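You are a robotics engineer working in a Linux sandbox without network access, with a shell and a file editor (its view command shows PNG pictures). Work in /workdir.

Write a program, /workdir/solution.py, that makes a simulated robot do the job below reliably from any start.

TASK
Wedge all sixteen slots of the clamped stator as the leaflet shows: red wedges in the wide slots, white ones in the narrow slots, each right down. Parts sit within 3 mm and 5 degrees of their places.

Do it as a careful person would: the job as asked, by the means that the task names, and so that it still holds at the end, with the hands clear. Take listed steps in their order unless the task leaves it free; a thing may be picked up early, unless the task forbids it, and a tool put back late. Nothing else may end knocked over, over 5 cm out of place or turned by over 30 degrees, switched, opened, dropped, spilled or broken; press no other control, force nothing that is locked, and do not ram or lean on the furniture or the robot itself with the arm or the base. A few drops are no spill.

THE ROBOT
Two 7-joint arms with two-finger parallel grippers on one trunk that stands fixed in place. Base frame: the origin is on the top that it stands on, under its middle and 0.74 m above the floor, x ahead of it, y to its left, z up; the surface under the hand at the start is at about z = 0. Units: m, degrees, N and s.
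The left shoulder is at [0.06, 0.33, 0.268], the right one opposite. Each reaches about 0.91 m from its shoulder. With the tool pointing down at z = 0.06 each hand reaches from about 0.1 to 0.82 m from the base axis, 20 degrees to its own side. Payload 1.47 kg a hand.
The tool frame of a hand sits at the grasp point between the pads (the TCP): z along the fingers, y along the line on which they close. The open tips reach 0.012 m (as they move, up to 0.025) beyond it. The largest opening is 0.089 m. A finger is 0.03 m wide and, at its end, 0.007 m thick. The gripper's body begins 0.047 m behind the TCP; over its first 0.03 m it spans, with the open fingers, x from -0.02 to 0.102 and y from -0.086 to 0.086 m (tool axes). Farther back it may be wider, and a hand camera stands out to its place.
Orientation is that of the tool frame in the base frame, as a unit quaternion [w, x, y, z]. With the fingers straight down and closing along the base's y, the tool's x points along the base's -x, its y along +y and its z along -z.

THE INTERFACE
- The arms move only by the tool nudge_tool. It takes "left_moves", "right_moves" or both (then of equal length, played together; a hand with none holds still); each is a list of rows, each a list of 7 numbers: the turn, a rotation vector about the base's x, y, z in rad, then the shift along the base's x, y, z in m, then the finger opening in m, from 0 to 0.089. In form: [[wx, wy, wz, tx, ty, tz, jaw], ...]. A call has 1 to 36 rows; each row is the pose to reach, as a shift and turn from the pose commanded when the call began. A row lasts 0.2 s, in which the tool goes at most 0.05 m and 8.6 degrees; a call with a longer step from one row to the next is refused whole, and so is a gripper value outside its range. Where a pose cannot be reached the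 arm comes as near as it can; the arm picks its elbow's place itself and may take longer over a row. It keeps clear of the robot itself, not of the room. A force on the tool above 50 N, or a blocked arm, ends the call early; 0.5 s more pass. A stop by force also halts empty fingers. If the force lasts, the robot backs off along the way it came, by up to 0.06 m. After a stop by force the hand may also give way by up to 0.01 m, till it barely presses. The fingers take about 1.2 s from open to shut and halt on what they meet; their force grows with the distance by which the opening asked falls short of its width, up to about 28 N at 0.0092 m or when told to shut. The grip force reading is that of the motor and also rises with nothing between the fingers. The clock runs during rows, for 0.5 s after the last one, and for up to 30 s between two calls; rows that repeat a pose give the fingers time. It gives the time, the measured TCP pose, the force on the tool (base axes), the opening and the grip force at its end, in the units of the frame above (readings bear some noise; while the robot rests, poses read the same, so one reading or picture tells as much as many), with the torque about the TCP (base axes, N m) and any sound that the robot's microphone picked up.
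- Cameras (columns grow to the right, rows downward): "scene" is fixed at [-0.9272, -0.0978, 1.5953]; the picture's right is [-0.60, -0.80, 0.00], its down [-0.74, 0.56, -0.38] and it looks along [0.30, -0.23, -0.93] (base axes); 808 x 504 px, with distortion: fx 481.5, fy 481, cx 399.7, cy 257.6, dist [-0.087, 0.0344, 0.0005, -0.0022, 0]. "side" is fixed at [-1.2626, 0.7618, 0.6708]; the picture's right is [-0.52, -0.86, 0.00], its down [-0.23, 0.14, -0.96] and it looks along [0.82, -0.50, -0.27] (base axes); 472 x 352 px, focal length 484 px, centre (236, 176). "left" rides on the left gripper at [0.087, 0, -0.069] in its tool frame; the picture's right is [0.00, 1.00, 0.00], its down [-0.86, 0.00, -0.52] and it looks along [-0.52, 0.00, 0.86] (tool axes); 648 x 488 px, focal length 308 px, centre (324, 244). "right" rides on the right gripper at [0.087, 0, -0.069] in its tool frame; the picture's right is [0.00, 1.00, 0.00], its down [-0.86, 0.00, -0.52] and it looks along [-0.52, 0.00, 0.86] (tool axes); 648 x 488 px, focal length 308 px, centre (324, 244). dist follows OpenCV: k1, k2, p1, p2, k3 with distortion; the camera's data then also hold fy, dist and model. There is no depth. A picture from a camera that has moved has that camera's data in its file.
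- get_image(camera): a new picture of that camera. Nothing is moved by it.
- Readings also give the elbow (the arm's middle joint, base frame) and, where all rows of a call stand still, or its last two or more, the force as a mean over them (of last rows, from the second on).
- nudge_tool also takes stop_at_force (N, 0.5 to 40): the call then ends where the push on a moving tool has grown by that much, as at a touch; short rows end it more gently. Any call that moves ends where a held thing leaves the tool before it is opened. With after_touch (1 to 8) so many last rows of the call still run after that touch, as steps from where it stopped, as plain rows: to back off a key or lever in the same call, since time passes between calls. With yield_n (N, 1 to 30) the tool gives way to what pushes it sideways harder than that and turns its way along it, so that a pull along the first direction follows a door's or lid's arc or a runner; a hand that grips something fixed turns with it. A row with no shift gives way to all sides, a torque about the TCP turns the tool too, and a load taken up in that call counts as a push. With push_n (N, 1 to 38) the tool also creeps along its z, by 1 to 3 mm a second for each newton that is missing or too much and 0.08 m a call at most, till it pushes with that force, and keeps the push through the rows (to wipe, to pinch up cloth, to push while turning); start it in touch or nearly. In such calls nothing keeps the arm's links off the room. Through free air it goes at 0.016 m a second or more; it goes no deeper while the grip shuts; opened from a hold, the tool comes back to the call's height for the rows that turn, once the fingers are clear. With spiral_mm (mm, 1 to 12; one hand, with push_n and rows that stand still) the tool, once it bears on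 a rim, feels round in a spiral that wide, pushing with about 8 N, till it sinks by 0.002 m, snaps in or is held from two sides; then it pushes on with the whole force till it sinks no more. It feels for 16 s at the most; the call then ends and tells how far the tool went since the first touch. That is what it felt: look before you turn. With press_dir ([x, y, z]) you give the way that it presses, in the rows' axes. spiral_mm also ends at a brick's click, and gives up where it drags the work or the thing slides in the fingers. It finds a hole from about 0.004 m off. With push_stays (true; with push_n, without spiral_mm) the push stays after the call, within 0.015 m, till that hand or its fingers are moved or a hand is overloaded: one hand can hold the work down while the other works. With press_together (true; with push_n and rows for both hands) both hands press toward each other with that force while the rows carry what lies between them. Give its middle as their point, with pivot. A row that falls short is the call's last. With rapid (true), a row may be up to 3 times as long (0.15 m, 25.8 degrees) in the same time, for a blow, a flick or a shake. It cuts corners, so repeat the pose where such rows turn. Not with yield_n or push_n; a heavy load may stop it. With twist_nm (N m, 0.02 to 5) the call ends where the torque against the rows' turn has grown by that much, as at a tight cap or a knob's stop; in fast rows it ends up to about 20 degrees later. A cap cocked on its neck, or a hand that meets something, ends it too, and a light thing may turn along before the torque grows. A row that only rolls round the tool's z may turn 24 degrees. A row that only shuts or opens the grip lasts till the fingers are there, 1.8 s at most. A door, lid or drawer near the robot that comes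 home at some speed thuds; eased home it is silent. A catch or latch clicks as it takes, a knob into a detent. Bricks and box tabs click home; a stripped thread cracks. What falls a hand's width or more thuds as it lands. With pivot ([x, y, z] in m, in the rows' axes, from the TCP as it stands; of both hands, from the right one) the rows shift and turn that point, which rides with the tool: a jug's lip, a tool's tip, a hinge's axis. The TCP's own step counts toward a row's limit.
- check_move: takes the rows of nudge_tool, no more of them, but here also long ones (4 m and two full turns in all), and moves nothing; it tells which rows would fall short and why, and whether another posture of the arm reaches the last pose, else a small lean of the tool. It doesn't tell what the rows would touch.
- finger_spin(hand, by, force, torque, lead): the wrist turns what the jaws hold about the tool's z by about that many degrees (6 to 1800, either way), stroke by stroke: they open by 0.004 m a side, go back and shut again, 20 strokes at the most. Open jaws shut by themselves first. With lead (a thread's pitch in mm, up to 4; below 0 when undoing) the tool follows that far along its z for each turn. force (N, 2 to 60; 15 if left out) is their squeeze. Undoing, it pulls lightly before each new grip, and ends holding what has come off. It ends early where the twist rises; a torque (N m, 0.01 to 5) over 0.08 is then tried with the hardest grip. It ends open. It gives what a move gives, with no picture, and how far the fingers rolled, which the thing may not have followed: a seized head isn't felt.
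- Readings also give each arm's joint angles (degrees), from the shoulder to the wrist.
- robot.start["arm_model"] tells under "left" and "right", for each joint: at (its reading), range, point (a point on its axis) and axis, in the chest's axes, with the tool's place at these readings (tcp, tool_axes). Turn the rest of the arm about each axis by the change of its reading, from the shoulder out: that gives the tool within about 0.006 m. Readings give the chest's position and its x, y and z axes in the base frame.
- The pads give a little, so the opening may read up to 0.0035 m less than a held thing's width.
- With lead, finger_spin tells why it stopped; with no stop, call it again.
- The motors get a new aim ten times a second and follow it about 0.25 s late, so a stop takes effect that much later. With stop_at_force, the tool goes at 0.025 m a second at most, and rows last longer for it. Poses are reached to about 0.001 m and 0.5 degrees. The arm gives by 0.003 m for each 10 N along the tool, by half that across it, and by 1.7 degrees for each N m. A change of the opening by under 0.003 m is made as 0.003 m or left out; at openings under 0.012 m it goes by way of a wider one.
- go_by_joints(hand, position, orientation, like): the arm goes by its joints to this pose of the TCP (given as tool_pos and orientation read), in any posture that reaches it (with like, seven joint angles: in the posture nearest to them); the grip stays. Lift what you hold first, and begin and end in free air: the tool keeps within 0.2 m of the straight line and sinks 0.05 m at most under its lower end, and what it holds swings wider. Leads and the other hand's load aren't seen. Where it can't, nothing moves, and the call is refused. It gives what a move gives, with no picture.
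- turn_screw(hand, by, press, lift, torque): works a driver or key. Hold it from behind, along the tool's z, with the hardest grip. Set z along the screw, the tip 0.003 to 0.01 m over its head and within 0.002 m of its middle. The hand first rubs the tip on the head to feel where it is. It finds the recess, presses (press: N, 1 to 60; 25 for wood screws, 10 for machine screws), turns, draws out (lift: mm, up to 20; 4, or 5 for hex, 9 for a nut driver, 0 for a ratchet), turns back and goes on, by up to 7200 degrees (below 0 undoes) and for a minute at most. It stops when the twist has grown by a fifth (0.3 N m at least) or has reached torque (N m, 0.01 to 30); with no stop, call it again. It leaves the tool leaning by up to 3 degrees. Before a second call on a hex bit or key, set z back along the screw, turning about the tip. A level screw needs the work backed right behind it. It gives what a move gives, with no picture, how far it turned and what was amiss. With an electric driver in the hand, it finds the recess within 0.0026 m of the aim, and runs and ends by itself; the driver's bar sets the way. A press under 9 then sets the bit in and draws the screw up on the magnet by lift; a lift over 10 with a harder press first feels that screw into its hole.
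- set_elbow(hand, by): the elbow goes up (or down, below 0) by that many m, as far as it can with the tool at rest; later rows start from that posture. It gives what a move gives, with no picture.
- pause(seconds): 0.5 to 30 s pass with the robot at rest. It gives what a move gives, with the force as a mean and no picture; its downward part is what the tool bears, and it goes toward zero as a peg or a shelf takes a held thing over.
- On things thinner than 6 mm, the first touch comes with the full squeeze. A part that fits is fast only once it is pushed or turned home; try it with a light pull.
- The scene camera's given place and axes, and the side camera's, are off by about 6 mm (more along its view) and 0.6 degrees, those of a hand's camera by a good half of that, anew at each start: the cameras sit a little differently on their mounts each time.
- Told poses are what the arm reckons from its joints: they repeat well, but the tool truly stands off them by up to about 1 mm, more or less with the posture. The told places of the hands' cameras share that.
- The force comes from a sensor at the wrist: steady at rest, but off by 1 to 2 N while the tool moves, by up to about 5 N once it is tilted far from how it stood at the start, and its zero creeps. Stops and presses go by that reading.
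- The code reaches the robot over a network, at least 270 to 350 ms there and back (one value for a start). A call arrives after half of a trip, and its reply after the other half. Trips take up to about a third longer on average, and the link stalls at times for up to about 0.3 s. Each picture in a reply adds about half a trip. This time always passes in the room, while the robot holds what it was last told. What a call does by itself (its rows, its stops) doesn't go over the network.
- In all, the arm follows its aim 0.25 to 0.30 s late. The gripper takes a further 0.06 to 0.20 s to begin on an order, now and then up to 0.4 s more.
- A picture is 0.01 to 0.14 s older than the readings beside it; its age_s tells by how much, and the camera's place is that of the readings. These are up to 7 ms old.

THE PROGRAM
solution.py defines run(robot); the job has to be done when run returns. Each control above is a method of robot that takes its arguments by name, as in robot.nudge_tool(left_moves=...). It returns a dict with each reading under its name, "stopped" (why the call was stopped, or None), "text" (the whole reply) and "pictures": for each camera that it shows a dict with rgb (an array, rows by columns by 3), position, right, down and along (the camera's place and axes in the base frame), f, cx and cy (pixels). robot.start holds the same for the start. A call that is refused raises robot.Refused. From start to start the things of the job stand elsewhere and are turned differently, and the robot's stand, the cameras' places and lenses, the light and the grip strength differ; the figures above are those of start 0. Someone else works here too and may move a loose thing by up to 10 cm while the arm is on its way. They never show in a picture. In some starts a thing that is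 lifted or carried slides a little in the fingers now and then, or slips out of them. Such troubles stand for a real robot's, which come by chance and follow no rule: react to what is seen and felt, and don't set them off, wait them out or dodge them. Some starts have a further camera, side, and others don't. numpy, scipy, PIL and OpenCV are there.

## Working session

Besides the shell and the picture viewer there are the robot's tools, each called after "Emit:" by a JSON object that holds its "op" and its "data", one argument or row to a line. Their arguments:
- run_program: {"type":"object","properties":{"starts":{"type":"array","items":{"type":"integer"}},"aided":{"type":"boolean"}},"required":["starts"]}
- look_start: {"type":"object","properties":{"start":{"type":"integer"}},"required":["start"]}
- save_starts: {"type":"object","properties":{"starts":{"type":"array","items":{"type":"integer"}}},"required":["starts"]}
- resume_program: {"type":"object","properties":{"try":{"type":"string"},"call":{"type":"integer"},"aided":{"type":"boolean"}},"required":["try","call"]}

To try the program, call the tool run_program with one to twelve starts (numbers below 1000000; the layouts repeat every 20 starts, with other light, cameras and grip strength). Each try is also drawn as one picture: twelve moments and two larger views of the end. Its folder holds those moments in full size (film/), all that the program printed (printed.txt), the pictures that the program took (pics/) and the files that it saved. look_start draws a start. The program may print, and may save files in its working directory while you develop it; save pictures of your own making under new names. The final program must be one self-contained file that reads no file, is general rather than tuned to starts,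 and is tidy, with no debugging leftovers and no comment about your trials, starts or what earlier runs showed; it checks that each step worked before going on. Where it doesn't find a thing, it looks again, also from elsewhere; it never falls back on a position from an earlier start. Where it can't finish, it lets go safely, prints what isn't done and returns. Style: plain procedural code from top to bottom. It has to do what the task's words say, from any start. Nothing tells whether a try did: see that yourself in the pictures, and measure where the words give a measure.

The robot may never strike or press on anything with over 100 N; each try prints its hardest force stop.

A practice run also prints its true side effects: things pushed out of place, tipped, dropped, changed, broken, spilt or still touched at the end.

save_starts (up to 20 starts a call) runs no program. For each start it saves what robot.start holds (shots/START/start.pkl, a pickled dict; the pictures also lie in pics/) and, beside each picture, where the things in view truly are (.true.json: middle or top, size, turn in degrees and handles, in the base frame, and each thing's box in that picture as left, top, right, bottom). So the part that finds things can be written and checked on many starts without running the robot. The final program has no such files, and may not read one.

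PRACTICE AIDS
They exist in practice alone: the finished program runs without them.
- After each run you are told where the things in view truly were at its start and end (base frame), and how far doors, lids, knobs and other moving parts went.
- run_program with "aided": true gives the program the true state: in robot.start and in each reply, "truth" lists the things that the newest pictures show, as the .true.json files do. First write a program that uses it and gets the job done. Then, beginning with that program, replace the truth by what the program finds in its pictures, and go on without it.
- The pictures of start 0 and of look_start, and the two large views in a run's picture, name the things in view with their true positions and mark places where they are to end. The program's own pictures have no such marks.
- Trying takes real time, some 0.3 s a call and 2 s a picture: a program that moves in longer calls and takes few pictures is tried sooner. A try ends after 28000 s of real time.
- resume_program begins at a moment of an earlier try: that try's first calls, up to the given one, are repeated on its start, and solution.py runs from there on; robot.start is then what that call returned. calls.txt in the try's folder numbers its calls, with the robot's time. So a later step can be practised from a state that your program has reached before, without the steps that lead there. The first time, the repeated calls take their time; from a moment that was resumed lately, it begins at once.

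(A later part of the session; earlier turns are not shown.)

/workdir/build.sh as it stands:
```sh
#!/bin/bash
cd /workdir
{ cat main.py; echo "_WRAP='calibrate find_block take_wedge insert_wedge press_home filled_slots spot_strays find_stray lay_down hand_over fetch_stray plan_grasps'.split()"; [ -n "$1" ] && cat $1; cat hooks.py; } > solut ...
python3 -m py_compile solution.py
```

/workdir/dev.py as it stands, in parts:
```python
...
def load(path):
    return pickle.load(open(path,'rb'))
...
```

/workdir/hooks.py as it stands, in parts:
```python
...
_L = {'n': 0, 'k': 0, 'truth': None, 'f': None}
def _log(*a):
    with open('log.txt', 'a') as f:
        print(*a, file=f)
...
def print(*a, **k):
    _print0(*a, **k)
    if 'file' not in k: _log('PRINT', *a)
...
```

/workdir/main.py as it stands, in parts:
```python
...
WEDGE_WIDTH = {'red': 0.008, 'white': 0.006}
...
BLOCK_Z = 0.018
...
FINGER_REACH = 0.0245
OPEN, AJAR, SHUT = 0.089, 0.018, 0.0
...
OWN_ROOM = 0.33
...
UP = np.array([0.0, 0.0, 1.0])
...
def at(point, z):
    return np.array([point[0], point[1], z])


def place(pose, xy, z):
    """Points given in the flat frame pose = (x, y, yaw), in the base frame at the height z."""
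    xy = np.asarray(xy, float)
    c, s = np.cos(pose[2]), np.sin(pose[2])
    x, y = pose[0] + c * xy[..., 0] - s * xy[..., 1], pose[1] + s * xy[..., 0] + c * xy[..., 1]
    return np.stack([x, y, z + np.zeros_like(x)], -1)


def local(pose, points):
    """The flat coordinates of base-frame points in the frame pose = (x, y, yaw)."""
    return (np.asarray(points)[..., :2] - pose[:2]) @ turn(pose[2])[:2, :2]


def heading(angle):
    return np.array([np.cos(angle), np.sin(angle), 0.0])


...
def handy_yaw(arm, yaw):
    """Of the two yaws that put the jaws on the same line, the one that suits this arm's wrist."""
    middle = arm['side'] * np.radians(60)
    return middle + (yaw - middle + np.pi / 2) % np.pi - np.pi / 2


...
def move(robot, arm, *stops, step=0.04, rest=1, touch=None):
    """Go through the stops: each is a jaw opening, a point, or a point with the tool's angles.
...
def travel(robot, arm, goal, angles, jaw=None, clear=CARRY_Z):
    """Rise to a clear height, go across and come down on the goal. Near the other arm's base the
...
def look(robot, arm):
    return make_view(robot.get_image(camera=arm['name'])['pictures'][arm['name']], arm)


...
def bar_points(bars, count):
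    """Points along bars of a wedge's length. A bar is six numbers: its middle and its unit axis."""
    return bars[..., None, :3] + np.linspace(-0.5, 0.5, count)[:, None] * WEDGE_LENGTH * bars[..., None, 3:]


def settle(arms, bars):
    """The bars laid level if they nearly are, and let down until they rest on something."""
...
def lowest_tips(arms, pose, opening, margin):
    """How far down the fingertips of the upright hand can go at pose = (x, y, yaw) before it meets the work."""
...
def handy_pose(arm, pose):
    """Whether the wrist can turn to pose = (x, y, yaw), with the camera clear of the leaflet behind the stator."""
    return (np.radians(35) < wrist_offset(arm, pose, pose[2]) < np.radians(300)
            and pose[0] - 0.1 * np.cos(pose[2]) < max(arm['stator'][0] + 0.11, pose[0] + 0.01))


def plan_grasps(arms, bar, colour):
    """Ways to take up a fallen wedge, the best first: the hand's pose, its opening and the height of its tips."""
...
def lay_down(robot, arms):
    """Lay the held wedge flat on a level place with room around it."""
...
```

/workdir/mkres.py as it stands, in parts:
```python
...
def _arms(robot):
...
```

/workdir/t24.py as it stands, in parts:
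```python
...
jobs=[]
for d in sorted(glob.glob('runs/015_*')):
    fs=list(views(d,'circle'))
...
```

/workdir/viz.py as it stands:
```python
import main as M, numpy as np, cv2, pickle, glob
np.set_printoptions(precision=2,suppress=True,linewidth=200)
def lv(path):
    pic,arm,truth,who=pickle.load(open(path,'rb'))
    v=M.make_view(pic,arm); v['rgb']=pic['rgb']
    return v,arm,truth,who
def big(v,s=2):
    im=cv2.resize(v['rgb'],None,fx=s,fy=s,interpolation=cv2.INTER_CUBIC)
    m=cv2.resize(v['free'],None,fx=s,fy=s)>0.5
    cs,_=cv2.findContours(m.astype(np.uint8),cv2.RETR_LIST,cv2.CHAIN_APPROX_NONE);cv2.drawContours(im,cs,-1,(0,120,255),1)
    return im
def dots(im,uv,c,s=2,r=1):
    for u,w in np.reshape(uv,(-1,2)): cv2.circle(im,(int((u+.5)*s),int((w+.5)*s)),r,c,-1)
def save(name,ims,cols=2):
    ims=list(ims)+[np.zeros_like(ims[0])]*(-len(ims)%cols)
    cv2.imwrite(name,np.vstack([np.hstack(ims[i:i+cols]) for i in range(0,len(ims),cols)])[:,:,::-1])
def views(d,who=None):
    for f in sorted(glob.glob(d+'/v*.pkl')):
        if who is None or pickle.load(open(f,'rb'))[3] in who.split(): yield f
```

```bash
cd /workdir && for s in 17 24 19; do echo == $s; ./story 019_start$s 200 | grep -vE "hand_over<fetch|filled_slots" | awk '/fetch_stray \[/{n++; if(n%4!=1 && n%4!=0) next} /lay_down \[/{ if ($0 !~ /stopped/) next} {print}' | head -64; done
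```

```text
== 17
DROP red 0.84 [0.3202 0.1134 0.16  ]
       find_stray -> [ 0.2446  0.1199  0.0014 -0.0772  0.997   0.    ]
       plan 0 [] offset []
       find_stray -> [ 0.2445  0.1199  0.0014 -0.0722  0.9974  0.    ]
       plan 0 [] offset []
       find_stray -> [ 0.2536  0.2326  0.0692 -0.5062 -0.5702  0.647 ]
       find_stray -> [ 0.2445  0.1199  0.0014 -0.0739  0.9973  0.    ]
       plan 0 [] offset []
DROP red 0.68 [0.2583 0.099  0.16  ]
DROP red 0.26 [0.2127 0.1528 0.16  ]
       find_stray -> [0.146  0.133  0.0014 0.6909 0.723  0.    ]
       plan 93 [(([0.1582, 0.1452, 3.9447]), np.float64(0.01800000000000005), np.float64(-0.005))] offset [([ 0.018, -0.   ])]
288 706.1 nudge r fetch_stray [0.1578, 0.145, 0.0259] w 0.0177 stopped in row 30 (right hand): touch
291 713.2 nudge r fetch_stray [0.1578, 0.1452, 0.1601] w 0.0084  
305 754.7 nudge r travel<lay_down [0.2237, 0.2223, 0.2056] w 0.0 stopped in row 17 (right hand): the held thing left the tool
       find_stray -> [ 0.2294  0.0752  0.0014 -0.7122 -0.7019  0.    ]
       plan 9 [(([0.2069, 0.0573, 0.4227]), np.float64(0.021963802829520977), np.float64(-0.005))] offset [([0.028 , 0.0067])]
345 856.6 nudge r fetch_stray [0.2068, 0.057, 0.0256] w 0.0213 stopped in row 30 (right hand): touch
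348 863.4 nudge r fetch_stray [0.2069, 0.0571, 0.1603] w 0.0087  
350 874.2 nudge r lay_down [0.2136, 0.2282, 0.0436] w 0.0084 stopped in row 26 (right hand): touch
       find_stray -> [ 0.2293  0.2022  0.0194  0.5173 -0.8558  0.    ]
       plan 144 [(([ 0.2202,  0.2173, -1.0262]), np.float64(0.018000000000000037), np.float64(0.012999999999999998))] offset [([ 0.018, -0.   ])]
373 933.3 nudge r fetch_stray [0.2203, 0.2177, 0.0437] w 0.018 stopped in row 26 (right hand): touch
376 940.2 nudge r fetch_stray [0.2201, 0.2175, 0.16] w 0.0084  
377 943.5 nudge r travel<hand_over [0.2886, 0.1238, 0.3601] w 0.0 stopped in row 13 (right hand): the held thing left the tool
       find_stray -> [ 0.3934  0.4907  0.0155 -0.3026 -0.76    0.5752]
PRINT Trouble: the right arm was stopped on its way (out of reach)
       find_stray -> [ 0.3891  0.4802  0.0203 -0.4504 -0.4504  0.7709]
PRINT Trouble: the right arm was stopped on its way (out of reach)
       find_stray -> [0.2219 0.1249 0.0014 0.9997 0.0226 0.    ]
       plan 0 [] offset []
       find_stray -> [ 0.0585  0.2467  0.0014  0.9071 -0.4209  0.    ]
       plan 0 [] offset []
       find_stray -> [ 0.3083  0.0362  0.0885 -0.3405  0.6301  0.6979]
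DROP white 0.3 [ 0.3874 -0.0611  0.16  ]
       find_stray -> [ 0.4212 -0.046   0.0014 -0.8839 -0.4678  0.    ]
       plan 45 [(([ 0.4294, -0.0419,  0.4868]), np.float64(0.016000000000000014), np.float64(-0.005))] offset [([-0.009,  0.   ])]
673 1672.2 nudge l fetch_stray [0.4296, -0.0422, 0.0253] w 0.0159 stopped in row 30 (left hand): touch
676 1679.0 nudge l fetch_stray [0.4298, -0.0425, 0.1601] w 0.0 stopped in row 9 (left hand): the held thing left the tool
       find_stray -> [ 0.4373 -0.08    0.0051 -0.7671 -0.6239  0.1493]
       plan 66 [(([ 0.4374, -0.0805,  0.6739]), np.float64(0.01600000000000002), np.float64(-0.005))] offset [([0., 0.])]
696 1733.4 nudge l fetch_stray [0.4375, -0.0809, 0.0254] w 0.0159 stopped in row 30 (left hand): touch
699 1740.2 nudge l fetch_stray [0.4373, -0.0811, 0.1597] w 0.0027  
701 1750.0 nudge l lay_down [0.2041, -0.0101, 0.0252] w 0.0027 stopped in row 29 (left hand): touch
703 1754.0 nudge l lay_down [0.1892, -0.0012, 0.0303] w 0.0147 stopped in row 5 (left hand): touch
       find_stray -> [ 0.1904 -0.0027  0.0014  0.5022  0.8648  0.    ]
       plan 102 [(([ 0.1827, -0.0185,  1.0416]), np.float64(0.01600000000000002), np.float64(-0.005))] offset [([0.018, 0.   ])]
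724 1809.7 nudge l fetch_stray [0.183, -0.0189, 0.0254] w 0.0159 stopped in row 30 (left hand): touch
727 1816.9 nudge l fetch_stray [0.183, -0.0181, 0.1596] w 0.0027  
729 1825.5 nudge l lay_down [0.1957, -0.0258, 0.0252] w 0.0027 stopped in row 29 (left hand): touch
731 1829.4 nudge l lay_down [0.1789, -0.016, 0.0309] w 0.0147 stopped in row 6 (left hand): touch
       find_stray -> [ 0.1903 -0.0021  0.0014 -0.5222 -0.8529  0.    ]
       plan 105 [(([ 0.1821, -0.0177,  1.0165]), np.float64(0.01600000000000002), np.float64(-0.005))] offset [([ 0.018, -0.   ])]
752 1883.8 nudge l fetch_stray [0.1918, -0.0028, 0.0254] w 0.0156 stopped in row 30 (left hand): touch
755 1890.8 nudge l fetch_stray [0.1919, -0.0025, 0.1599] w 0.0027  
757 1899.4 nudge l lay_down [0.2052, -0.0105, 0.0253] w 0.0027 stopped in row 29 (left hand): touch
759 1903.2 nudge l lay_down [0.1907, -0.0019, 0.0307] w 0.0147 stopped in row 5 (left hand): touch
DROP white 0.25 [ 0.3678 -0.1028  0.16  ]
DROP white 0.51 [ 0.3153 -0.0512  0.16  ]
       find_stray -> [ 0.3344 -0.1055  0.0194 -0.4937  0.8696  0.    ]
       plan 105 [(([ 0.3433, -0.1208,  2.0906]), np.float64(0.016000000000000014), np.float64(0.012999999999999998))] offset [([ 0.018, -0.   ])]
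850 2132.8 nudge l fetch_stray [0.3433, -0.1216, 0.0431] w 0.0159 stopped in row 26 (left hand): touch
853 2139.6 nudge l fetch_stray [0.3435, -0.121, 0.1605] w 0.006  
868 2187.2 nudge l lay_down [0.3739, -0.1556, 0.0433] w 0.006 stopped in row 26 (left hand): touch
== 24
DROP red 0.77 [0.2436 0.1207 0.16  ]
       find_stray -> [ 0.2653  0.1192  0.0224 -0.9664  0.2265  0.1217]
       plan 3 [(([0.297 , 0.1195, 6.6856]), np.float64(0.02332177612643186), np.float64(0.012999999999999998))] offset [([-0.028 ,  0.0113])]
96 228.1 nudge r fetch_stray [0.2967, 0.1195, 0.0436] w 0.0229 stopped in row 26 (right hand): touch
99 233.6 nudge r fetch_stray [0.2962, 0.119, 0.0918] w 0.0 stopped in row 3 (right hand): the held thing left the tool
       find_stray -> [ 0.2427  0.184   0.0014  0.6379 -0.7701  0.    ]
       plan 0 [] offset []
       find_stray -> [ 0.2425  0.1841  0.0014  0.637  -0.7709  0.    ]
       plan 0 [] offset []
       find_stray -> [ 0.2428  0.1839  0.0014  0.636  -0.7717  0.    ]
       plan 0 [] offset []
DROP red 0.81 [0.1991 0.1072 0.16  ]
241 596.2 nudge r take_wedge [0.1897, 0.2625, 0.0919] w 0.0 stopped in row 5 (right hand): the held thing left the tool
DROP red 0.3 [0.198  0.1904 0.16  ]
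       find_stray -> [ 0.1042  0.2182  0.0014  0.221  -0.9753  0.    ]
       plan 3 [(([ 0.104 ,  0.1883, -1.9648]), np.float64(0.023436133590524495), np.float64(-0.005))] offset [([-0.028 , -0.0115])]
272 682.7 nudge r fetch_stray [0.1034, 0.1884, 0.0258] w 0.0235 stopped in row 30 (right hand): touch
275 689.5 nudge r fetch_stray [0.104, 0.188, 0.16] w 0.0084  
277 699.0 nudge r lay_down [0.2683, 0.2275, 0.0439] w 0.0084 stopped in row 26 (right hand): touch
       find_stray -> [ 0.2534  0.2625  0.0194 -0.2924  0.9563  0.    ]
       plan 111 [(([0.2476, 0.2792, 5.0135]), np.float64(0.018000000000000058), np.float64(0.012999999999999998))] offset [([ 0.018, -0.   ])]
300 757.0 nudge r fetch_stray [0.2476, 0.2795, 0.0435] w 0.0176 stopped in row 26 (right hand): touch
303 763.6 nudge r fetch_stray [0.248, 0.2791, 0.1602] w 0.0084  
304 765.6 nudge r travel<hand_over [0.248, 0.2778, 0.3461] w 0.0084  right hand out of reach, approached as far as the arm can: row 5 (row 5: the arm is stretched; short by 0.014 m and 0.0 degrees)
PRINT Trouble: the right arm was stopped on its way (out of reach)
309 784.5 nudge r lay_down [0.2355, 0.2624, 0.0436] w 0.0084 stopped in row 26 (right hand): touch
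       find_stray -> [ 0.245   0.2478  0.0194  0.4922 -0.8705  0.    ]
       plan 126 [(([0.2353, 0.2642, 5.2201]), np.float64(0.01800000000000007), np.float64(0.012999999999999998))] offset [([ 0.018, -0.   ])]
332 844.6 nudge r fetch_stray [0.2352, 0.2645, 0.0435] w 0.0176 stopped in row 26 (right hand): touch
335 851.0 nudge r fetch_stray [0.2349, 0.2644, 0.1602] w 0.0084  
336 852.4 nudge r travel<hand_over [0.2351, 0.2641, 0.2697] w 0.0084  right hand out of reach, approached as far as the arm can: row 3 (row 3: the arm would meet the other arm; short by 0.01 m and 0.0
PRINT Trouble: the right arm was stopped on its way (out of reach)
341 871.4 nudge r lay_down [0.2354, 0.2636, 0.0432] w 0.0084 stopped in row 26 (right hand): touch
       find_stray -> [ 0.2459  0.2471  0.0194  0.4909 -0.8712  0.    ]
       plan 123 [(([0.2367, 0.2625, 5.2252]), np.float64(0.018000000000000037), np.float64(0.012999999999999998))] offset [([0.018, 0.   ])]
364 932.1 nudge r fetch_stray [0.2456, 0.2465, 0.0435] w 0.018 stopped in row 26 (right hand): touch
367 938.7 nudge r fetch_stray [0.2454, 0.2464, 0.16] w 0.0084  
369 947.1 nudge r lay_down [0.2445, 0.2468, 0.0432] w 0.0084 stopped in row 26 (right hand): touch
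       find_stray -> [ 0.2453  0.2479  0.0194  0.4844 -0.8748  0.    ]
       plan 126 [(([ 0.2362,  0.2633, -1.0566]), np.float64(0.01800000000000005), np.float64(0.012999999999999998))] offset [([ 0.018, -0.   ])]
424 1088.2 nudge r fetch_stray [0.2538, 0.2323, 0.0437] w 0.0176 stopped in row 26 (right hand): touch
427 1094.8 nudge r fetch_stray [0.2541, 0.232, 0.1596] w 0.0084  
429 1103.6 nudge r lay_down [0.2528, 0.231, 0.0432] w 0.0084 stopped in row 26 (right hand): touch
       find_stray -> [ 0.2441  0.219   0.0377 -0.4539 -0.4823  0.7492]
       plan 126 [(([ 0.2355,  0.2633, -1.0557]), np.float64(0.018000000000000044), np.float64(0.012999999999999998))] offset [([0.018, 0.   ])]
484 1245.3 nudge r fetch_stray [0.2348, 0.2635, 0.0435] w 0.0172 stopped in row 26 (right hand): touch
487 1252.1 nudge r fetch_stray [0.2354, 0.2635, 0.1603] w 0.0084  
488 1253.6 nudge r travel<hand_over [0.2356, 0.2635, 0.266] w 0.0084  right hand out of reach, approached as far as the arm can: row 3 (row 3: the arm would meet the other arm; short by 0.014 m and 0.
PRINT Trouble: the right arm was stopped on its way (out of reach)
PRINT Trouble: the right arm was stopped on its way (out of reach)
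       find_stray -> [ 0.283   0.462   0.0229 -0.0332 -0.4798  0.8768]
PRINT Trouble: the right arm was stopped on its way (out of reach)
       find_stray -> [ 0.2846  0.4345  0.0219 -0.2538 -0.4849  0.837 ]
PRINT Trouble: the right arm was stopped on its way (out of reach)
DROP white 1.07 [0.2452 0.0909 0.16  ]
DROP white 1.07 [0.1936 0.0393 0.16  ]
       find_stray -> [ 0.2388  0.0667  0.0274 -0.5838  0.8119  0.    ]
       plan 0 [] offset []
       find_stray -> [ 0.2363  0.049   0.0456 -0.22   -0.6333  0.742 ]
       plan 0 [] offset []
       find_stray -> [ 0.2374  0.0666  0.0308  0.5229 -0.8407  0.1405]
       plan 0 [] offset []
       find_stray -> [ 0.2357  0.0496  0.0454 -0.2161 -0.6435  0.7343]
       plan 0 [] offset []
== 19
DROP red 0.59 [0.303  0.0542 0.16  ]
       find_stray -> [ 0.298   0.0704  0.0014 -0.9933  0.1158  0.    ]
       plan 0 [] offset []
       find_stray -> [ 0.2979  0.0706  0.0014 -0.993   0.1183  0.    ]
       plan 0 [] offset []
       find_stray -> [ 0.341   0.3796  0.02   -0.4608 -0.4596  0.7593]
PRINT Trouble: the right arm was stopped on its way (out of reach)
       find_stray -> [ 0.3404  0.3794  0.02   -0.4633 -0.4553  0.7603]
PRINT Trouble: the right arm was stopped on its way (out of reach)
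DROP red 0.94 [ 0.2404 -0.0241  0.16  ]
DROP red 0.75 [ 0.2575 -0.0231  0.16  ]
       find_stray -> [ 0.2672 -0.0446  0.0274  0.5214 -0.8533  0.    ]
       plan 2 [(([ 0.2682, -0.046 , -1.0155]), np.float64(0.01200000000000002), np.float64(0.020999999999999998))] offset [([0., 0.])]
305 764.4 nudge r fetch_stray [0.2692, -0.0447, 0.0515] w 0.012 stopped in row 24 (right hand): touch
308 770.8 nudge r fetch_stray [0.2694, -0.0446, 0.1603] w 0.0084  
310 779.8 nudge r lay_down [0.2773, 0.1201, 0.0433] w 0.0084 stopped in row 26 (right hand): touch
       find_stray -> [ 0.2776  0.1208  0.0194  0.5054 -0.8629  0.    ]
       plan 114 [(([ 0.2685,  0.1363, -1.0407]), np.float64(0.018000000000000037), np.float64(0.012999999999999998))] offset [([0.018, 0.   ])]
333 837.9 nudge r fetch_stray [0.2683, 0.1363, 0.0431] w 0.0176 stopped in row 26 (right hand): touch
336 844.4 nudge r fetch_stray [0.2683, 0.1365, 0.1605] w 0.0084  
351 889.8 nudge r lay_down [0.2683, 0.1354, 0.0433] w 0.0084 stopped in row 26 (right hand): touch
       find_stray -> [ 0.2775  0.1208  0.0194  0.5076 -0.8616  0.    ]
       plan 114 [(([ 0.2681,  0.1364, -1.0366]), np.float64(0.01800000000000007), np.float64(0.012999999999999998))] offset [([0.018, 0.   ])]
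374 948.2 nudge r fetch_stray [0.2773, 0.1211, 0.0432] w 0.0185 stopped in row 26 (right hand): touch
377 955.2 nudge r fetch_stray [0.2777, 0.1213, 0.1601] w 0.0084  
379 963.3 nudge r lay_down [0.2771, 0.1195, 0.0431] w 0.0084 stopped in row 26 (right hand): touch
       find_stray -> [ 0.2778  0.1196  0.0194 -0.5095  0.8604  0.    ]
       plan 114 [(([0.2687, 0.1351, 5.2426]), np.float64(0.018000000000000085), np.float64(0.012999999999999998))] offset [([0.018, 0.   ])]
410 1041.9 nudge r fetch_stray [0.2877, 0.1036, 0.0434] w 0.0181 stopped in row 26 (right hand): touch
413 1048.4 nudge r fetch_stray [0.288, 0.1032, 0.1602] w 0.0084  
415 1056.5 nudge r lay_down [0.2856, 0.1036, 0.0433] w 0.0084 stopped in row 26 (right hand): touch
       find_stray -> [ 0.298   0.0707  0.0014 -0.9932  0.116   0.    ]
       plan 0 [] offset []
       find_stray -> [ 0.2762  0.121   0.0194 -0.5075  0.8617  0.    ]
       plan 118 [(([ 0.2669,  0.1365, -1.0347]), np.float64(0.018000000000000023), np.float64(0.012999999999999998))] offset [([ 0.018, -0.   ])]
520 1316.2 nudge r fetch_stray [0.2766, 0.1217, 0.0387] w 0.0615 stopped in row 27 (right hand): touch
523 1324.2 nudge r fetch_stray [0.2772, 0.1214, 0.053] w 0.0611  
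524 1326.9 nudge r fetch_stray [0.2777, 0.1215, 0.16] w 0.0611  
       find_stray -> [ 0.2688  0.1338  0.0194  0.5304 -0.8477  0.    ]
       plan 128 [(([ 0.2591,  0.1491, -1.0133]), np.float64(0.018000000000000058), np.float64(0.012999999999999998))] offset [([ 0.018, -0.   ])]
546 1384.5 nudge r fetch_stray [0.2686, 0.1334, 0.0631] w 0.0084  
547 1387.0 nudge r fetch_stray [0.2688, 0.1335, 0.1606] w 0.0084  
549 1395.1 nudge r lay_down [0.277, 0.1192, 0.0433] w 0.0084 stopped in row 26 (right hand): touch
       find_stray -> [ 0.3409  0.3804  0.0199 -0.4639 -0.4616  0.7562]
PRINT Trouble: the right arm was stopped on its way (out of reach)
DROP white 0.59 [ 0.2951 -0.1041  0.16  ]
PRINT Trouble: the wedge in slot 6 does not go right down
PRINT Trouble: the wedge in slot 6 does not go right down
       find_stray -> [ 0.3175 -0.1087  0.0223 -0.7016 -0.7024  0.1201]
       plan 0 [] offset []
       find_stray -> [ 0.3175 -0.1089  0.0224 -0.705  -0.6985  0.1229]
       plan 0 [] offset []
       find_stray -> [ 0.3172 -0.1077  0.0194 -0.725  -0.6888  0.    ]
       plan 0 [] offset []
       find_stray -> [ 0.4669 -0.1701  0.0187 -0.6854 -0.1665  0.7088]
       plan 69 [(([ 0.4504, -0.1793,  0.4642]), np.float64(0.016000000000000056), np.float64(0.02681433547336743))] offset [([ 0.018, -0.   ])]
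785 2021.1 nudge l fetch_stray [0.45, -0.1793, 0.1604] w 0.0155  
DROP white 0.84 [ 0.2396 -0.0501  0.16  ]
DROP white 1.04 [ 0.2543 -0.071   0.16  ]
       find_stray -> [ 0.2716 -0.0264  0.0344  0.9472 -0.1487  0.2841]
       plan 0 [] offset []
       find_stray -> [ 0.2717 -0.0267  0.0352  0.9345 -0.1598  0.3181]
       plan 0 [] offset []
       find_stray -> [ 0.2718 -0.0265  0.0341  0.9541 -0.1187  0.275 ]
```

```bash
cd /workdir && cat t25.py | head -50; grep -n -B12 "slot 6 does not" runs/019_start19/log.txt | sed 's/head pan, tilt: \[[^]]*\]//' | cut -c1-260 | head -40; ls runs/015* -d; python3 - <<'E'
import pickle
pic,arm,truth,c=pickle.load(open('/workdir/runs/019_start10/v0174.pkl','rb'))
for t in truth[:3]: print(t)
print([t['name'] for t in truth])
E
```

```text
from viz import *
rng=np.random.default_rng(0)
arm=lv('runs/015_start21/v0085.pkl')[1]; other=lv('runs/015_start21/v0203.pkl')[1]; other['pockets']=list(range(8))
arms=[arm,other]
st=arm['stator']
im=np.full((900,900,3),255,np.uint8)
g=M.ground(st,.225,.0005,0)[:900,:900]
im[:]=np.clip(255-M.relief(arms,g)*2000,0,255).astype(np.uint8)[...,None]
cnt={}
import time; t0=time.time()
for i in range(900):
    if i<650: c=st[:2]+[rng.uniform(-.15,.13),rng.uniform(-.02,.18)]
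    else: c=st[:2]+rng.uniform(-.016,.016,2)
    a=rng.uniform(0,6.28)
    b=M.settle(arms,np.array([[*c,0,np.cos(a),np.sin(a),0]]))[0]
    line=M.bar_points(b,27); n=np.cross(b[3:],M.UP)*.004
    h=M.relief(arms,np.stack([line,line+n,line-n]))
    if h.max()>b[2] or h[0,13]<b[2]-.002: continue
    r=M.plan_grasps(arms,b,'red')
    k='none' if not r else ('ends' if r[0][1]>.05 else 'direct' if np.allclose(M.local(r[0][0],b),(.018,0),atol=.0005) else 'edges')
    zone=round(b[2],3); cnt.setdefault(zone,{}).setdefault(k,0); cnt[zone][k]+=1
    col={'none':(255,0,0),'ends':(0,0,255),'direct':(0,200,0),'edges':(0,180,180)}[k]
    p=((line[[0,-1],:2]-st[:2]+.225)/.0005).astype(int)
    cv2.line(im,tuple(p[0][::-1].tolist()),tuple(p[1][::-1].tolist()),col,2 if k=='none' else 1)
print(cnt,time.time()-t0); save('view/a.png',[im],1)
971-627 image left take_wedge
972-      truth [('wide', [0.246, -0.019, 0.081], -18.0, 97), ('wide', [0.277, 0.119, 0.02], -150.0, 90), ('wide', [0.297, 0.07, 0.002], -97.0, 90), ('narr', [0.318, -0.108, 0.021], -46.0, 90)]
973-628 1600.3 nudge l take_wedge<wedge_slots [0.2938, -0.2392, 0.0621] F [-0.4, 0.1, 0.0] w 0.0181 [49, 41, 23, 89, -19, 52, -7]  
974-629 1602.2 nudge l take_wedge<wedge_slots [0.2938, -0.2392, 0.0622] F [-0.3, 0.5, 0.2] w 0.0 [49, 41, 23, 89, -19, 52, -7]  
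975-       take_wedge -> None
976-630 1607.9 nudge l travel<filled_slots [0.3026, -0.0116, 0.1501] F [-0.7, 0.4, -0.1] w 0.0888 [7, -1, 33, 135, 38, 55, -119]  
977-631 image left filled_slots
978-      truth [('wide', [0.246, -0.019, 0.081], -18.0, 97), ('wide', [0.277, 0.119, 0.02], -150.0, 90), ('wide', [0.297, 0.07, 0.002], -97.0, 90), ('narr', [0.318, -0.108, 0.021], -46.0, 90)]
979-       filled_slots -> {0, 1, 3, 4, 6, 7, 8}
980-632 1611.2 nudge l travel<check_slots<wedge_slots [0.2446, -0.0197, 0.1604] F [-0.7, 0.4, -0.3] w 0.0888 [9, -14, 51, 138, 14, 51, -72]  
981-633 1616.8 nudge l press_home<check_slots [0.2474, -0.0229, 0.1085] F [-1.1, -0.5, 1.5] w 0.0 [6, -4, 55, 141, 5, 41, -65] stopped in row 17 (left hand): the force on the tool changed by as much as was asked; the commanded pose now lies on the row's line, 
982-634 1618.5 nudge l press_home<check_slots [0.2476, -0.0232, 0.1081] F [-1.0, 0.4, 2.9] w 0.0 [6, -4, 55, 141, 4, 40, -64] stopped in row 4 (left hand): the force on the tool changed by as much as was asked; the commanded pose now lies on the row's line, as
983:PRINT Trouble: the wedge in slot 6 does not go right down
984-635 1621.2 nudge l swing<unpark<take_over [0.2477, -0.0225, 0.3986] F [-0.2, -0.1, 0.3] w 0.0 [9, -20, 41, 103, 12, 91, -73]  
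985-636 1624.0 go_by l swing<unpark<take_over<wedge_slots [0.4898, 0.3285, 0.3998] F [-0.6, 0.4, 0.3] w 0.0 [-1, -8, 1, 97, 0, 90, -119]  
986-637 1629.8 nudge l travel<take_over<wedge_slots [0.2755, -0.039, 0.18] F [-0.6, 0.4, 0.1] w 0.0 [27, -5, 31, 130, 3, 54, -123]  
987-638 1634.7 nudge l travel<filled_slots [0.3032, -0.0101, 0.1502] F [-0.6, 0.4, 0.1] w 0.0888 [19, -1, 21, 134, 37, 55, -118]  
988-639 image left filled_slots
989-      truth [('wide', [0.247, -0.02, 0.081], -20.0, 97), ('wide', [0.277, 0.119, 0.02], -150.0, 90), ('wide', [0.297, 0.07, 0.002], -97.0, 90), ('narr', [0.318, -0.108, 0.021], -46.0, 90)]
990-       filled_slots -> {0, 1, 3, 4, 6, 7, 8}
991-640 1638.0 nudge l travel<check_slots<wedge_slots [0.2448, -0.019, 0.1603] F [-0.6, 0.2, 0.0] w 0.0888 [22, -11, 38, 138, 9, 50, -68]  
992-641 1643.5 nudge l press_home<check_slots [0.2474, -0.0211, 0.1088] F [-1.0, 0.2, 1.2] w 0.0 [21, -3, 40, 141, 3, 40, -64] stopped in row 17 (left hand): the force on the tool changed by as much as was asked; the commanded pose now lies on the row's line, 
993-642 1645.2 nudge l press_home<check_slots [0.2478, -0.022, 0.1083] F [-0.8, 0.5, 2.6] w 0.0 [21, -3, 40, 141, 3, 40, -63] stopped in row 4 (left hand): the force on the tool changed by as much as was asked; the commanded pose now lies on the row's line, as
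994:PRINT Trouble: the wedge in slot 6 does not go right down
runs/015_start10
runs/015_start17
runs/015_start18
runs/015_start19
runs/015_start21
runs/015_start24
{'name': 'wide wedge', 'centre': [0.268, 0.13, 0.026], 'size': [0.008, 0.003, 0.052], 'yaw': -108.0, 'tilt': 0, 'foot_top_z': [0.0, 0.052]}
{'name': 'wide wedge', 'centre': [0.256, 0.094, 0.026], 'size': [0.008, 0.003, 0.052], 'yaw': -108.0, 'tilt': 3, 'foot_top_z': [0.0, 0.052]}
{'name': 'narrow wedge', 'centre': [0.231, -0.288, 0.026], 'size': [0.006, 0.003, 0.052], 'yaw': -75.0, 'tilt': 0, 'foot_top_z': [0.0, 0.052]}
['wide wedge', 'wide wedge', 'narrow wedge', 'narrow wedge', 'wide wedge', 'wide wedge', 'narrow wedge', 'narrow wedge', 'wide wedge', 'wide wedge', 'narrow wedge', 'narrow wedge', 'wide wedge', 'wide wedge', 'narrow wedge', 'narrow wedge']
```

```bash
cd /workdir && cat viz.py | head -30; cat > t26.py <<'E'
from viz import *
import glob, pickle
S=[]
for run in sorted(glob.glob('runs/015_*')+glob.glob('runs/019_*')+glob.glob('runs/014_*')+glob.glob('runs/013_*')):
    seen={}; got=[]
    for f in sorted(glob.glob(run+'/v*.pkl')):
        pic,arm,truth,c=pickle.load(open(f,'rb'))
        seen[arm['name']]=arm
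        for t in truth or []:
            if t['name'].endswith('wedge') and t['tilt']>12 and t['centre'][2]<0.1:
                if not any(np.linalg.norm(np.subtract(t['centre'],g[0]['centre']))<0.008 for g in got):
                    got.append((t,f,arm))
    if not got or 'block' not in seen['left']: continue
    for t,f,arm in got:
        if arm.get('block') is None: continue
        other=seen['left' if arm['name']=='right' else 'right']
        if other['block'] is None: continue
        S.append((run,f,t,arm,dict(other,pockets=list(range(8)) if other['name']=='left' else [])))
pickle.dump(S,open('strays.pkl','wb'))
print(len(S))
for run,f,t,arm,o in S: print(f[5:-4],t['name'][:4],M.local(arm['stator'],t['centre']).round(3),t['centre'][2],t['yaw'],t['tilt'])
E
python3 t26.py
```

```text
import main as M, numpy as np, cv2, pickle, glob
np.set_printoptions(precision=2,suppress=True,linewidth=200)
def lv(path):
    pic,arm,truth,who=pickle.load(open(path,'rb'))
    v=M.make_view(pic,arm); v['rgb']=pic['rgb']
    return v,arm,truth,who
def big(v,s=2):
    im=cv2.resize(v['rgb'],None,fx=s,fy=s,interpolation=cv2.INTER_CUBIC)
    m=cv2.resize(v['free'],None,fx=s,fy=s)>0.5
    cs,_=cv2.findContours(m.astype(np.uint8),cv2.RETR_LIST,cv2.CHAIN_APPROX_NONE);cv2.drawContours(im,cs,-1,(0,120,255),1)
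    return im
def dots(im,uv,c,s=2,r=1):
    for u,w in np.reshape(uv,(-1,2)): cv2.circle(im,(int((u+.5)*s),int((w+.5)*s)),r,c,-1)
def save(name,ims,cols=2):
    ims=list(ims)+[np.zeros_like(ims[0])]*(-len(ims)%cols)
    cv2.imwrite(name,np.vstack([np.hstack(ims[i:i+cols]) for i in range(0,len(ims),cols)])[:,:,::-1])
def views(d,who=None):
    for f in sorted(glob.glob(d+'/v*.pkl')):
        if who is None or pickle.load(open(f,'rb'))[3] in who.split(): yield f
70
013_start2/v0045 wide [-0.01  0.13] 0.002 -63.0 90
013_start34/v0171 narr [-0.02 -0.  ] 0.028 -1.0 90
013_start7/v0176 narr [0.02 0.02] 0.094 -43.0 27
014_start7/v0160 narr [-0.07 -0.22] 0.002 87.0 90
015_start17/v0085 wide [-0.11  0.14] 0.02 -30.0 90
015_start17/v0102 wide [-0.04  0.12] 0.002 -66.0 90
015_start17/v0120 wide [-0.11  0.01] 0.002 -66.0 90
015_start17/v0139 wide [-0.01  0.01] 0.028 134.0 90
015_start17/v0208 narr [ 0.06 -0.23] 0.036 -112.0 23
015_start17/v0225 narr [ 0.07 -0.1 ] 0.002 -75.0 90
015_start17/v0244 narr [ 0.04 -0.06] 0.02 143.0 90
015_start19/v0085 wide [0.01 0.15] 0.02 -79.0 90
015_start19/v0102 wide [-0.14  0.  ] 0.002 174.0 90
015_start19/v0119 wide [-0.02  0.11] 0.002 -66.0 90
015_start19/v0199 narr [-0.03 -0.12] 0.002 -48.0 90
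015_start19/v0216 narr [-0.07 -0.12] 0.002 102.0 90
015_start19/v0233 narr [0. 0.] 0.028 -149.0 90
015_start21/v0085 wide [0.03 0.19] 0.02 -98.0 90
015_start21/v0102 wide [0.08 0.12] 0.002 -39.0 90
015_start21/v0119 wide [0.02 0.01] 0.028 -153.0 90
015_start21/v0203 narr [-0.05 -0.14] 0.002 56.0 90
015_start21/v0222 narr [-0.06 -0.12] 0.002 -144.0 90
015_start21/v0241 narr [-0.04 -0.12] 0.003 -120.0 87
019_start10/v0067 wide [0.06 0.15] 0.002 -27.0 90
019_start10/v0107 wide [-0.07  0.15] 0.002 86.0 90
019_start10/v0135 wide [-0.12  0.07] 0.002 31.0 90
019_start10/v0158 wide [-0.11  0.14] 0.002 31.0 90
019_start10/v0225 wide [0.   0.18] 0.02 -89.0 90
019_start10/v0256 wide [-0.02  0.13] 0.002 -67.0 90
019_start10/v0285 wide [-0.04  0.18] 0.02 -118.0 90
019_start10/v0325 wide [-0.01  0.19] 0.02 -150.0 90
019_start10/v0554 narr [ 0.02 -0.12] 0.002 -13.0 90
019_start10/v0585 narr [-0.09 -0.01] 0.002 18.0 90
019_start10/v0666 narr [-0.06 -0.14] 0.002 71.0 90
019_start10/v0697 narr [-0.05 -0.16] 0.002 -85.0 90
019_start10/v0745 narr [-0.04 -0.2 ] 0.02 150.0 90
019_start10/v0791 narr [-0.01 -0.21] 0.02 119.0 90
019_start17/v0067 wide [-0.08  0.06] 0.002 5.0 90
019_start17/v0234 wide [-0.1   0.06] 0.003 91.0 86
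019_start17/v0265 wide [-0.18  0.07] 0.002 136.0 90
019_start17/v0310 wide [-0.09  0.01] 0.003 -46.0 88
019_start17/v0355 wide [-0.1   0.14] 0.02 -149.0 90
019_start17/v0380 wide [-0.27  0.18] 0.002 -114.0 90
019_start17/v0651 narr [ 0.09 -0.11] 0.002 -62.0 90
019_start17/v0678 narr [ 0.11 -0.14] 0.003 -148.0 90
019_start17/v0706 narr [-0.14 -0.06] 0.003 -40.0 90
019_start17/v0791 narr [ 0.01 -0.16] 0.02 29.0 90
019_start17/v0828 narr [-0.03 -0.18] 0.002 115.0 90
019_start17/v0873 narr [ 0.06 -0.2 ] 0.02 -30.0 90
019_start17/v1114 narr [ 0.05 -0.2 ] 0.02 153.0 90
019_start17/v1161 narr [ 0.06 -0.21] 0.02 145.0 90
019_start19/v0067 wide [0.02 0.11] 0.002 -97.0 90
019_start19/v0236 wide [-0.01 -0.01] 0.028 -149.0 90
019_start19/v0267 wide [-0.03  0.02] 0.081 -18.0 97
019_start19/v0315 wide [0.   0.16] 0.02 -150.0 90
019_start19/v0526 wide [-0.01  0.17] 0.02 -148.0 90
019_start19/v0627 narr [ 0.04 -0.07] 0.021 -46.0 90
019_start19/v0647 wide [0.01 0.  ] 0.03 -107.0 90
019_start19/v0814 narr [-0.    0.01] 0.033 -97.0 76
019_start24/v0073 wide [0.04 0.06] 0.02 81.0 90
019_start24/v0101 wide [0.02 0.12] 0.002 -140.0 90
019_start24/v0214 wide [-0.12  0.16] 0.002 -167.0 90
019_start24/v0250 wide [-0.    0.12] 0.003 -90.0 86
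019_start24/v0282 wide [0.03 0.2 ] 0.02 -163.0 90
019_start24/v0314 wide [0.02 0.19] 0.02 -150.0 90
019_start24/v0496 wide [ 0.33 -0.33] 0.002 -50.0 90
019_start24/v0650 narr [0.01 0.01] 0.029 -164.0 90
019_start24/v0890 narr [-0.09 -0.19] 0.02 -140.0 90
019_start24/v0936 narr [-0.05 -0.2 ] 0.02 150.0 90
019_start24/v1144 narr [0.05 0.37] 0.003 -5.0 90
```

```bash
cd /workdir && cat > t27.py <<'E'
from viz import *
import sys
from main import *
S=pickle.load(open('strays.pkl','rb'))
def bar_of(t,arms):
    a=np.radians(t['yaw']+90); tl=np.radians(t['tilt'])
    c=[np.array([*t['centre'],*(s*np.sin(tl)*heading(a)[:2]),abs(np.cos(tl))]) for s in (1,-1)]
    c=settle(arms,np.array(c)); return c[np.abs(c[:,2]-t['centre'][2]).argmin()]
def plan(arms,bar,colour,ways,margins=(0.004,0.002,0.001)):
    along = np.arctan2(bar[4], bar[3])
    outline = np.vstack([bar_points(bar, 53) + sign * WEDGE_WIDTH[colour] / 2 * heading(along + np.pi / 2) for sign in (-1, 1)])
    out=[]
    for margin in margins:
        for twist, ahead in ways:
            for yaw in along + np.radians([twist, twist + 180]):
                x, y = local([*bar[:2], yaw], outline).T
                held = np.abs(x - ahead) < 0.015
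                if held.sum() < 8: continue
                pose = np.array([*place([*bar[:2], yaw], [ahead, (y[held].min() + y[held].max()) / 2], 0.0)[:2], yaw])
                opening = max(np.ptp(y[held]) + 2 * margin + 0.002, 0.012)
                top, lowest = outline[held, 2].max(), lowest_tips(arms, pose, opening, margin)
                if top > lowest + 0.001 + 0.003 * abs(bar[5]) and handy_pose(arms[0], pose): out.append((twist,ahead,margin))
    return out
def touchable(arms,bar):
    n=0
    for p in bar_points(bar,11)[1:-1]:
        for yaw in np.radians(np.arange(0,360,15)):
            for off in ((0,0),(.011,0),(-.011,0),(0,.004),(0,-.004)):
                pose=np.array([*place([*p[:2],yaw],off,0)[:2],yaw])
                if handy_pose(arms[0],pose) and lowest_tips(arms,pose,0,.002)<p[2]: n+=1
    return n
if __name__=='__main__':
  more=[(tw,a) for tw in (55,-55,70,-70,80,-80) for a in (0,.008,-.008,.016,-.016,.024,-.024)]
  for run,f,t,arm,o in S:
    arms=[arm,o]; b=bar_of(t,arms); col='red' if t['name'][0]=='w' else 'white'
    if np.linalg.norm(at(b,0)-arm['shoulder'])<OWN_ROOM: arms=arms[::-1]
    r=plan_grasps(arms,b,col)
    if len(r)<5: print(f[5:-4],local(arm['stator'],b).round(3)*1000,b[2].round(3),t['centre'][2],b[3:].round(2),len(r),plan(arms,b,col,more)[:3],touchable(arms,b))
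E
python3 t27.py
```

```text
013_start34/v0171 [-19.  -0.] 0.027 0.028 [0.02 1.   0.  ] 0 [] 41
015_start17/v0102 [-44. 118.] 0.001 0.002 [0.91 0.41 0.  ] 0 [] 0
015_start17/v0139 [-8. 10.] 0.027 0.028 [-0.72 -0.69  0.  ] 0 [] 125
015_start17/v0244 [ 43. -55.] 0.019 0.02 [-0.6 -0.8  0. ] 0 [(70, -0.024, 0.001)] 1
015_start19/v0119 [-18. 109.] 0.001 0.002 [0.91 0.41 0.  ] 0 [] 0
015_start19/v0199 [ -28. -118.] 0.001 0.002 [0.74 0.67 0.  ] 1 [] 62
015_start21/v0102 [ 80. 120.] 0.001 0.002 [0.63 0.78 0.  ] 3 [(55, -0.008, 0.004), (-70, 0.024, 0.004), (55, -0.008, 0.002)] 88
015_start21/v0119 [16.  9.] 0.027 0.028 [ 0.45 -0.89  0.  ] 0 [] 33
015_start21/v0203 [ -47. -145.] 0.001 0.002 [-0.83  0.56  0.  ] 2 [(70, 0.024, 0.004), (70, -0.024, 0.004), (80, 0.016, 0.004)] 25
015_start21/v0222 [ -56. -118.] 0.001 0.002 [ 0.59 -0.81  0.  ] 0 [(-55, 0.008, 0.004), (-70, -0.008, 0.004), (-55, 0, 0.002)] 73
015_start21/v0241 [ -43. -115.] 0.001 0.003 [ 0.87 -0.5   0.  ] 1 [(-55, -0.024, 0.002), (-55, -0.016, 0.001), (-55, -0.024, 0.001)] 70
019_start10/v0067 [ 62. 155.] 0.001 0.002 [0.45 0.89 0.  ] 3 [(-70, 0.024, 0.004), (-80, 0.016, 0.004), (70, 0.024, 0.002)] 14
019_start10/v0256 [-23. 129.] 0.001 0.002 [0.92 0.39 0.  ] 0 [(-55, -0.024, 0.002), (-70, -0.024, 0.002), (-55, -0.024, 0.001)] 88
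019_start10/v0585 [-86.  -7.] 0.001 0.002 [-0.31  0.95  0.  ] 0 [(55, -0.024, 0.004), (70, -0.016, 0.004), (70, -0.024, 0.004)] 3
019_start10/v0697 [ -52. -158.] 0.001 0.002 [1.   0.09 0.  ] 2 [(-70, 0.016, 0.004), (-70, 0.024, 0.004), (-80, 0.008, 0.004)] 133
019_start17/v0067 [-80.  58.] 0.001 0.002 [-0.09  1.    0.  ] 0 [] 1
019_start17/v0380 [-268.  185.] 0.001 0.002 [ 0.91 -0.41  0.  ] 0 [] 0
019_start19/v0067 [ 21. 110.] 0.001 0.002 [ 0.99 -0.12  0.  ] 0 [] 0
019_start19/v0236 [-9. -5.] 0.027 0.028 [ 0.52 -0.86  0.  ] 2 [] 209
019_start19/v0627 [ 43. -68.] 0.019 0.021 [0.72 0.69 0.  ] 0 [(70, -0.024, 0.004), (80, -0.016, 0.004), (70, -0.024, 0.002)] 7
019_start19/v0814 [-3. 14.] 0.033 0.033 [ 0.96 -0.12  0.24] 0 [] 106
019_start24/v0101 [ 16. 124.] 0.001 0.002 [ 0.64 -0.77  0.  ] 0 [] 10
019_start24/v0214 [-123.  156.] 0.001 0.002 [ 0.22 -0.97  0.  ] 0 [(55, 0.016, 0.004), (55, -0.016, 0.004), (55, 0.024, 0.004)] 79
019_start24/v0250 [ -3. 121.] 0.001 0.003 [1. 0. 0.] 2 [(-55, -0.024, 0.004), (-70, -0.024, 0.004), (-55, -0.016, 0.002)] 44
019_start24/v0650 [14.  5.] 0.027 0.029 [ 0.28 -0.96  0.  ] 0 [] 112
```

```bash
cd /workdir && python3 - <<'E'
from viz import *
ims=[]
for f in ('runs/019_start19/v0073.pkl','runs/019_start19/v0077.pkl','runs/019_start17/v0073.pkl','runs/019_start17/v0077.pkl'):
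    import os
    if not os.path.exists(f):
        d=os.path.dirname(f); f=sorted(glob.glob(d+'/v*.pkl'),key=lambda g:abs(int(g[-8:-4])-int(f[-8:-4])))[0]
    v,arm,truth,who=lv(f); print(f,who); ims.append(v['rgb'])
save('view/a.png',ims)
E
```

```text
runs/019_start19/v0073.pkl look_round
runs/019_start19/v0077.pkl look_round
runs/019_start17/v0073.pkl look_round
runs/019_start17/v0077.pkl look_round
```

View /workdir/view/a.png

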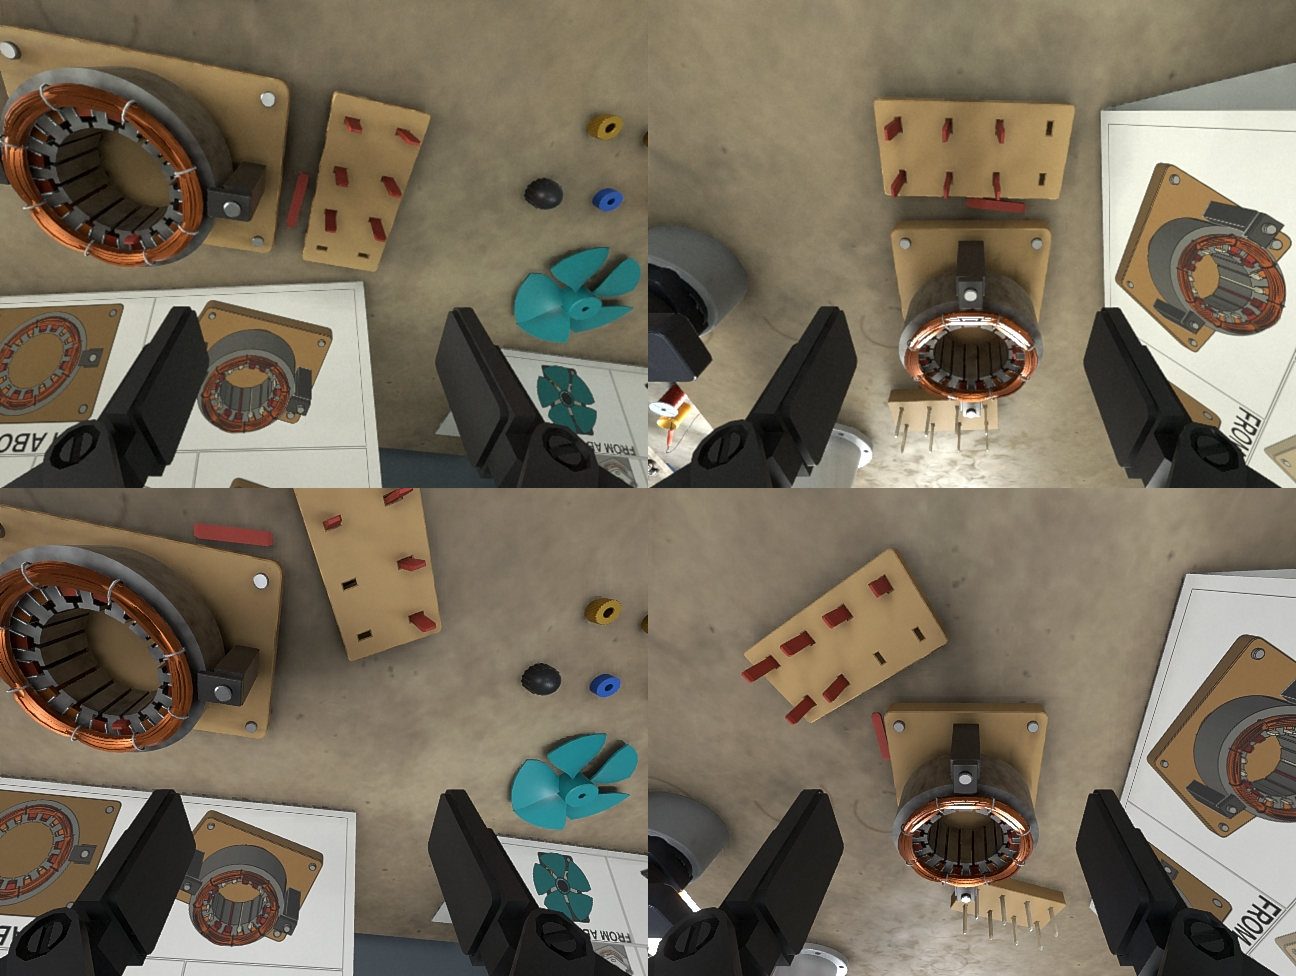

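```bash
cd /workdir && cat > b2.py <<'E'
def _where(robot, arm, name='wide wedge'):
    travel(robot, arm, at(arm['aim'], 0.16), (arm['angles'][0], 0, 0), OPEN)
    look(robot, arm)
    _log('BLOCK', [(t['centre'], t['yaw']) for t in _L['truth'] if t['name'] == 'wide wedge block'])
    odd = [t for t in _L['truth'] if t['name'] == name and t['tilt'] > 60]
    return np.array(odd[0]['centre']), np.radians(odd[0]['yaw'])
def _drag(robot, arm, p, yaw, shift, depth):
    travel(robot, arm, at(p, 0.16), (yaw, 0, 0), SHUT)
    move(robot, arm, at(p, p[2] + FINGER_REACH - 0.004), step=0.005, touch=3.0)
    low = arm['pos'] - depth * UP
    move(robot, arm, low, rest=2)
    _log('DRAG', shift, depth)
    move(robot, arm, low + shift, step=0.004, touch=15.0, rest=2)
    move(robot, arm, arm['aim'] + 0.01 * UP)
def _TEST(robot):
    arms = _arms(robot)
    arm = arms[0]
    lay_down(robot, arms)
    for shift, depth, off in (([0, .03, 0], .001, 0), ([0, -.03, 0], .002, 0), ([.0, .03, 0], .003, 0.007), ([0, -.03, 0], .002, -0.007)):
        p, a = _where(robot, arm)
        yaw = handy_yaw(arm, a + np.pi / 2)
        _drag(robot, arm, p + off * heading(a), yaw, np.array(shift), depth)
    _where(robot, arm)
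    for depth in (0.001, 0.002):
        p = place(arm['block'], [0, -0.056], BLOCK_Z)
        _drag(robot, arm, p, handy_yaw(arm, arm['block'][2]), 0.012 * heading(arm['block'][2] + np.pi / 2), depth)
        _where(robot, arm)
E
python3 mkres.py 019_start10 179 b2.py && ./build.sh x6.py
```

```text
(no output)
```

Emit:
{"op": "resume_program", "data": {
  "try": "019_start10",
  "call": 179,
  "aided": true
}}

```text
start 10: the program ran to its end; ended at 585 s after 49 calls; force stops 1, the hardest at 50 N; side effects: none; picture: runs/021_start10/film.png
truly, at the start (base frame, m): narrow wedge middle [0.231, -0.288, 0.026], turned -75.0 degrees; narrow wedge middle [0.241, -0.325, 0.026], turned -75.0 degrees; narrow wedge middle [0.266, -0.279, 0.026], turned -75.0 degrees; narrow wedge middle [0.276, -0.316, 0.026], turned -75.0 degrees; narrow wedge middle [0.301, -0.27, 0.026], turned -75.0 degrees; narrow wedge middle [0.311, -0.306, 0.026], turned -75.0 degrees; wide wedge middle [0.371, 0.097, 0.026], turned -108.0 degrees; narrow wedge middle [0.335, -0.26, 0.026], turned -75.0 degrees; narrow wedge middle [0.345, -0.297, 0.026], turned -75.0 degrees; stator leaflet middle [0.577, -0.103, 0.133], turned -95.0 degrees; narrow wedge block middle [0.288, -0.293, 0.009], turned -75.0 degrees; wide wedge block middle [0.314, 0.095, 0.009], turned -108.0 degrees; spinner nut middle [0.302, 0.222, 0.012], turned -90.0 degrees; fan impeller middle [0.402, 0.315, 0.011], turned -90.0 degrees
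truly, at the end (base frame, m): wide wedge middle [0.249, 0.137, 0.026], turned -108.0 degrees; wide wedge middle [0.237, 0.101, 0.026], turned -108.0 degrees; narrow wedge middle [0.231, -0.288, 0.026], turned -75.0 degrees; narrow wedge middle [0.241, -0.325, 0.026], turned -75.0 degrees; wide wedge middle [0.283, 0.126, 0.026], turned -108.0 degrees; wide wedge middle [0.271, 0.09, 0.026], turned -108.0 degrees; narrow wedge middle [0.266, -0.279, 0.026], turned -75.0 degrees; narrow wedge middle [0.276, -0.316, 0.026], turned -75.0 degrees; wide wedge middle [0.317, 0.115, 0.026], turned -108.0 degrees; wide wedge middle [0.305, 0.079, 0.026], turned -108.0 degrees; narrow wedge middle [0.301, -0.27, 0.026], turned -75.0 degrees; narrow wedge middle [0.311, -0.306, 0.026], turned -75.0 degrees; wide wedge middle [0.207, -0.023, 0.002], turned 30.0 degrees; wide wedge middle [0.362, -0.083, 0.052], turned -77.0 degrees; narrow wedge middle [0.335, -0.26, 0.026], turned -75.0 degrees; narrow wedge middle [0.345, -0.297, 0.026], turned -75.0 degrees
```

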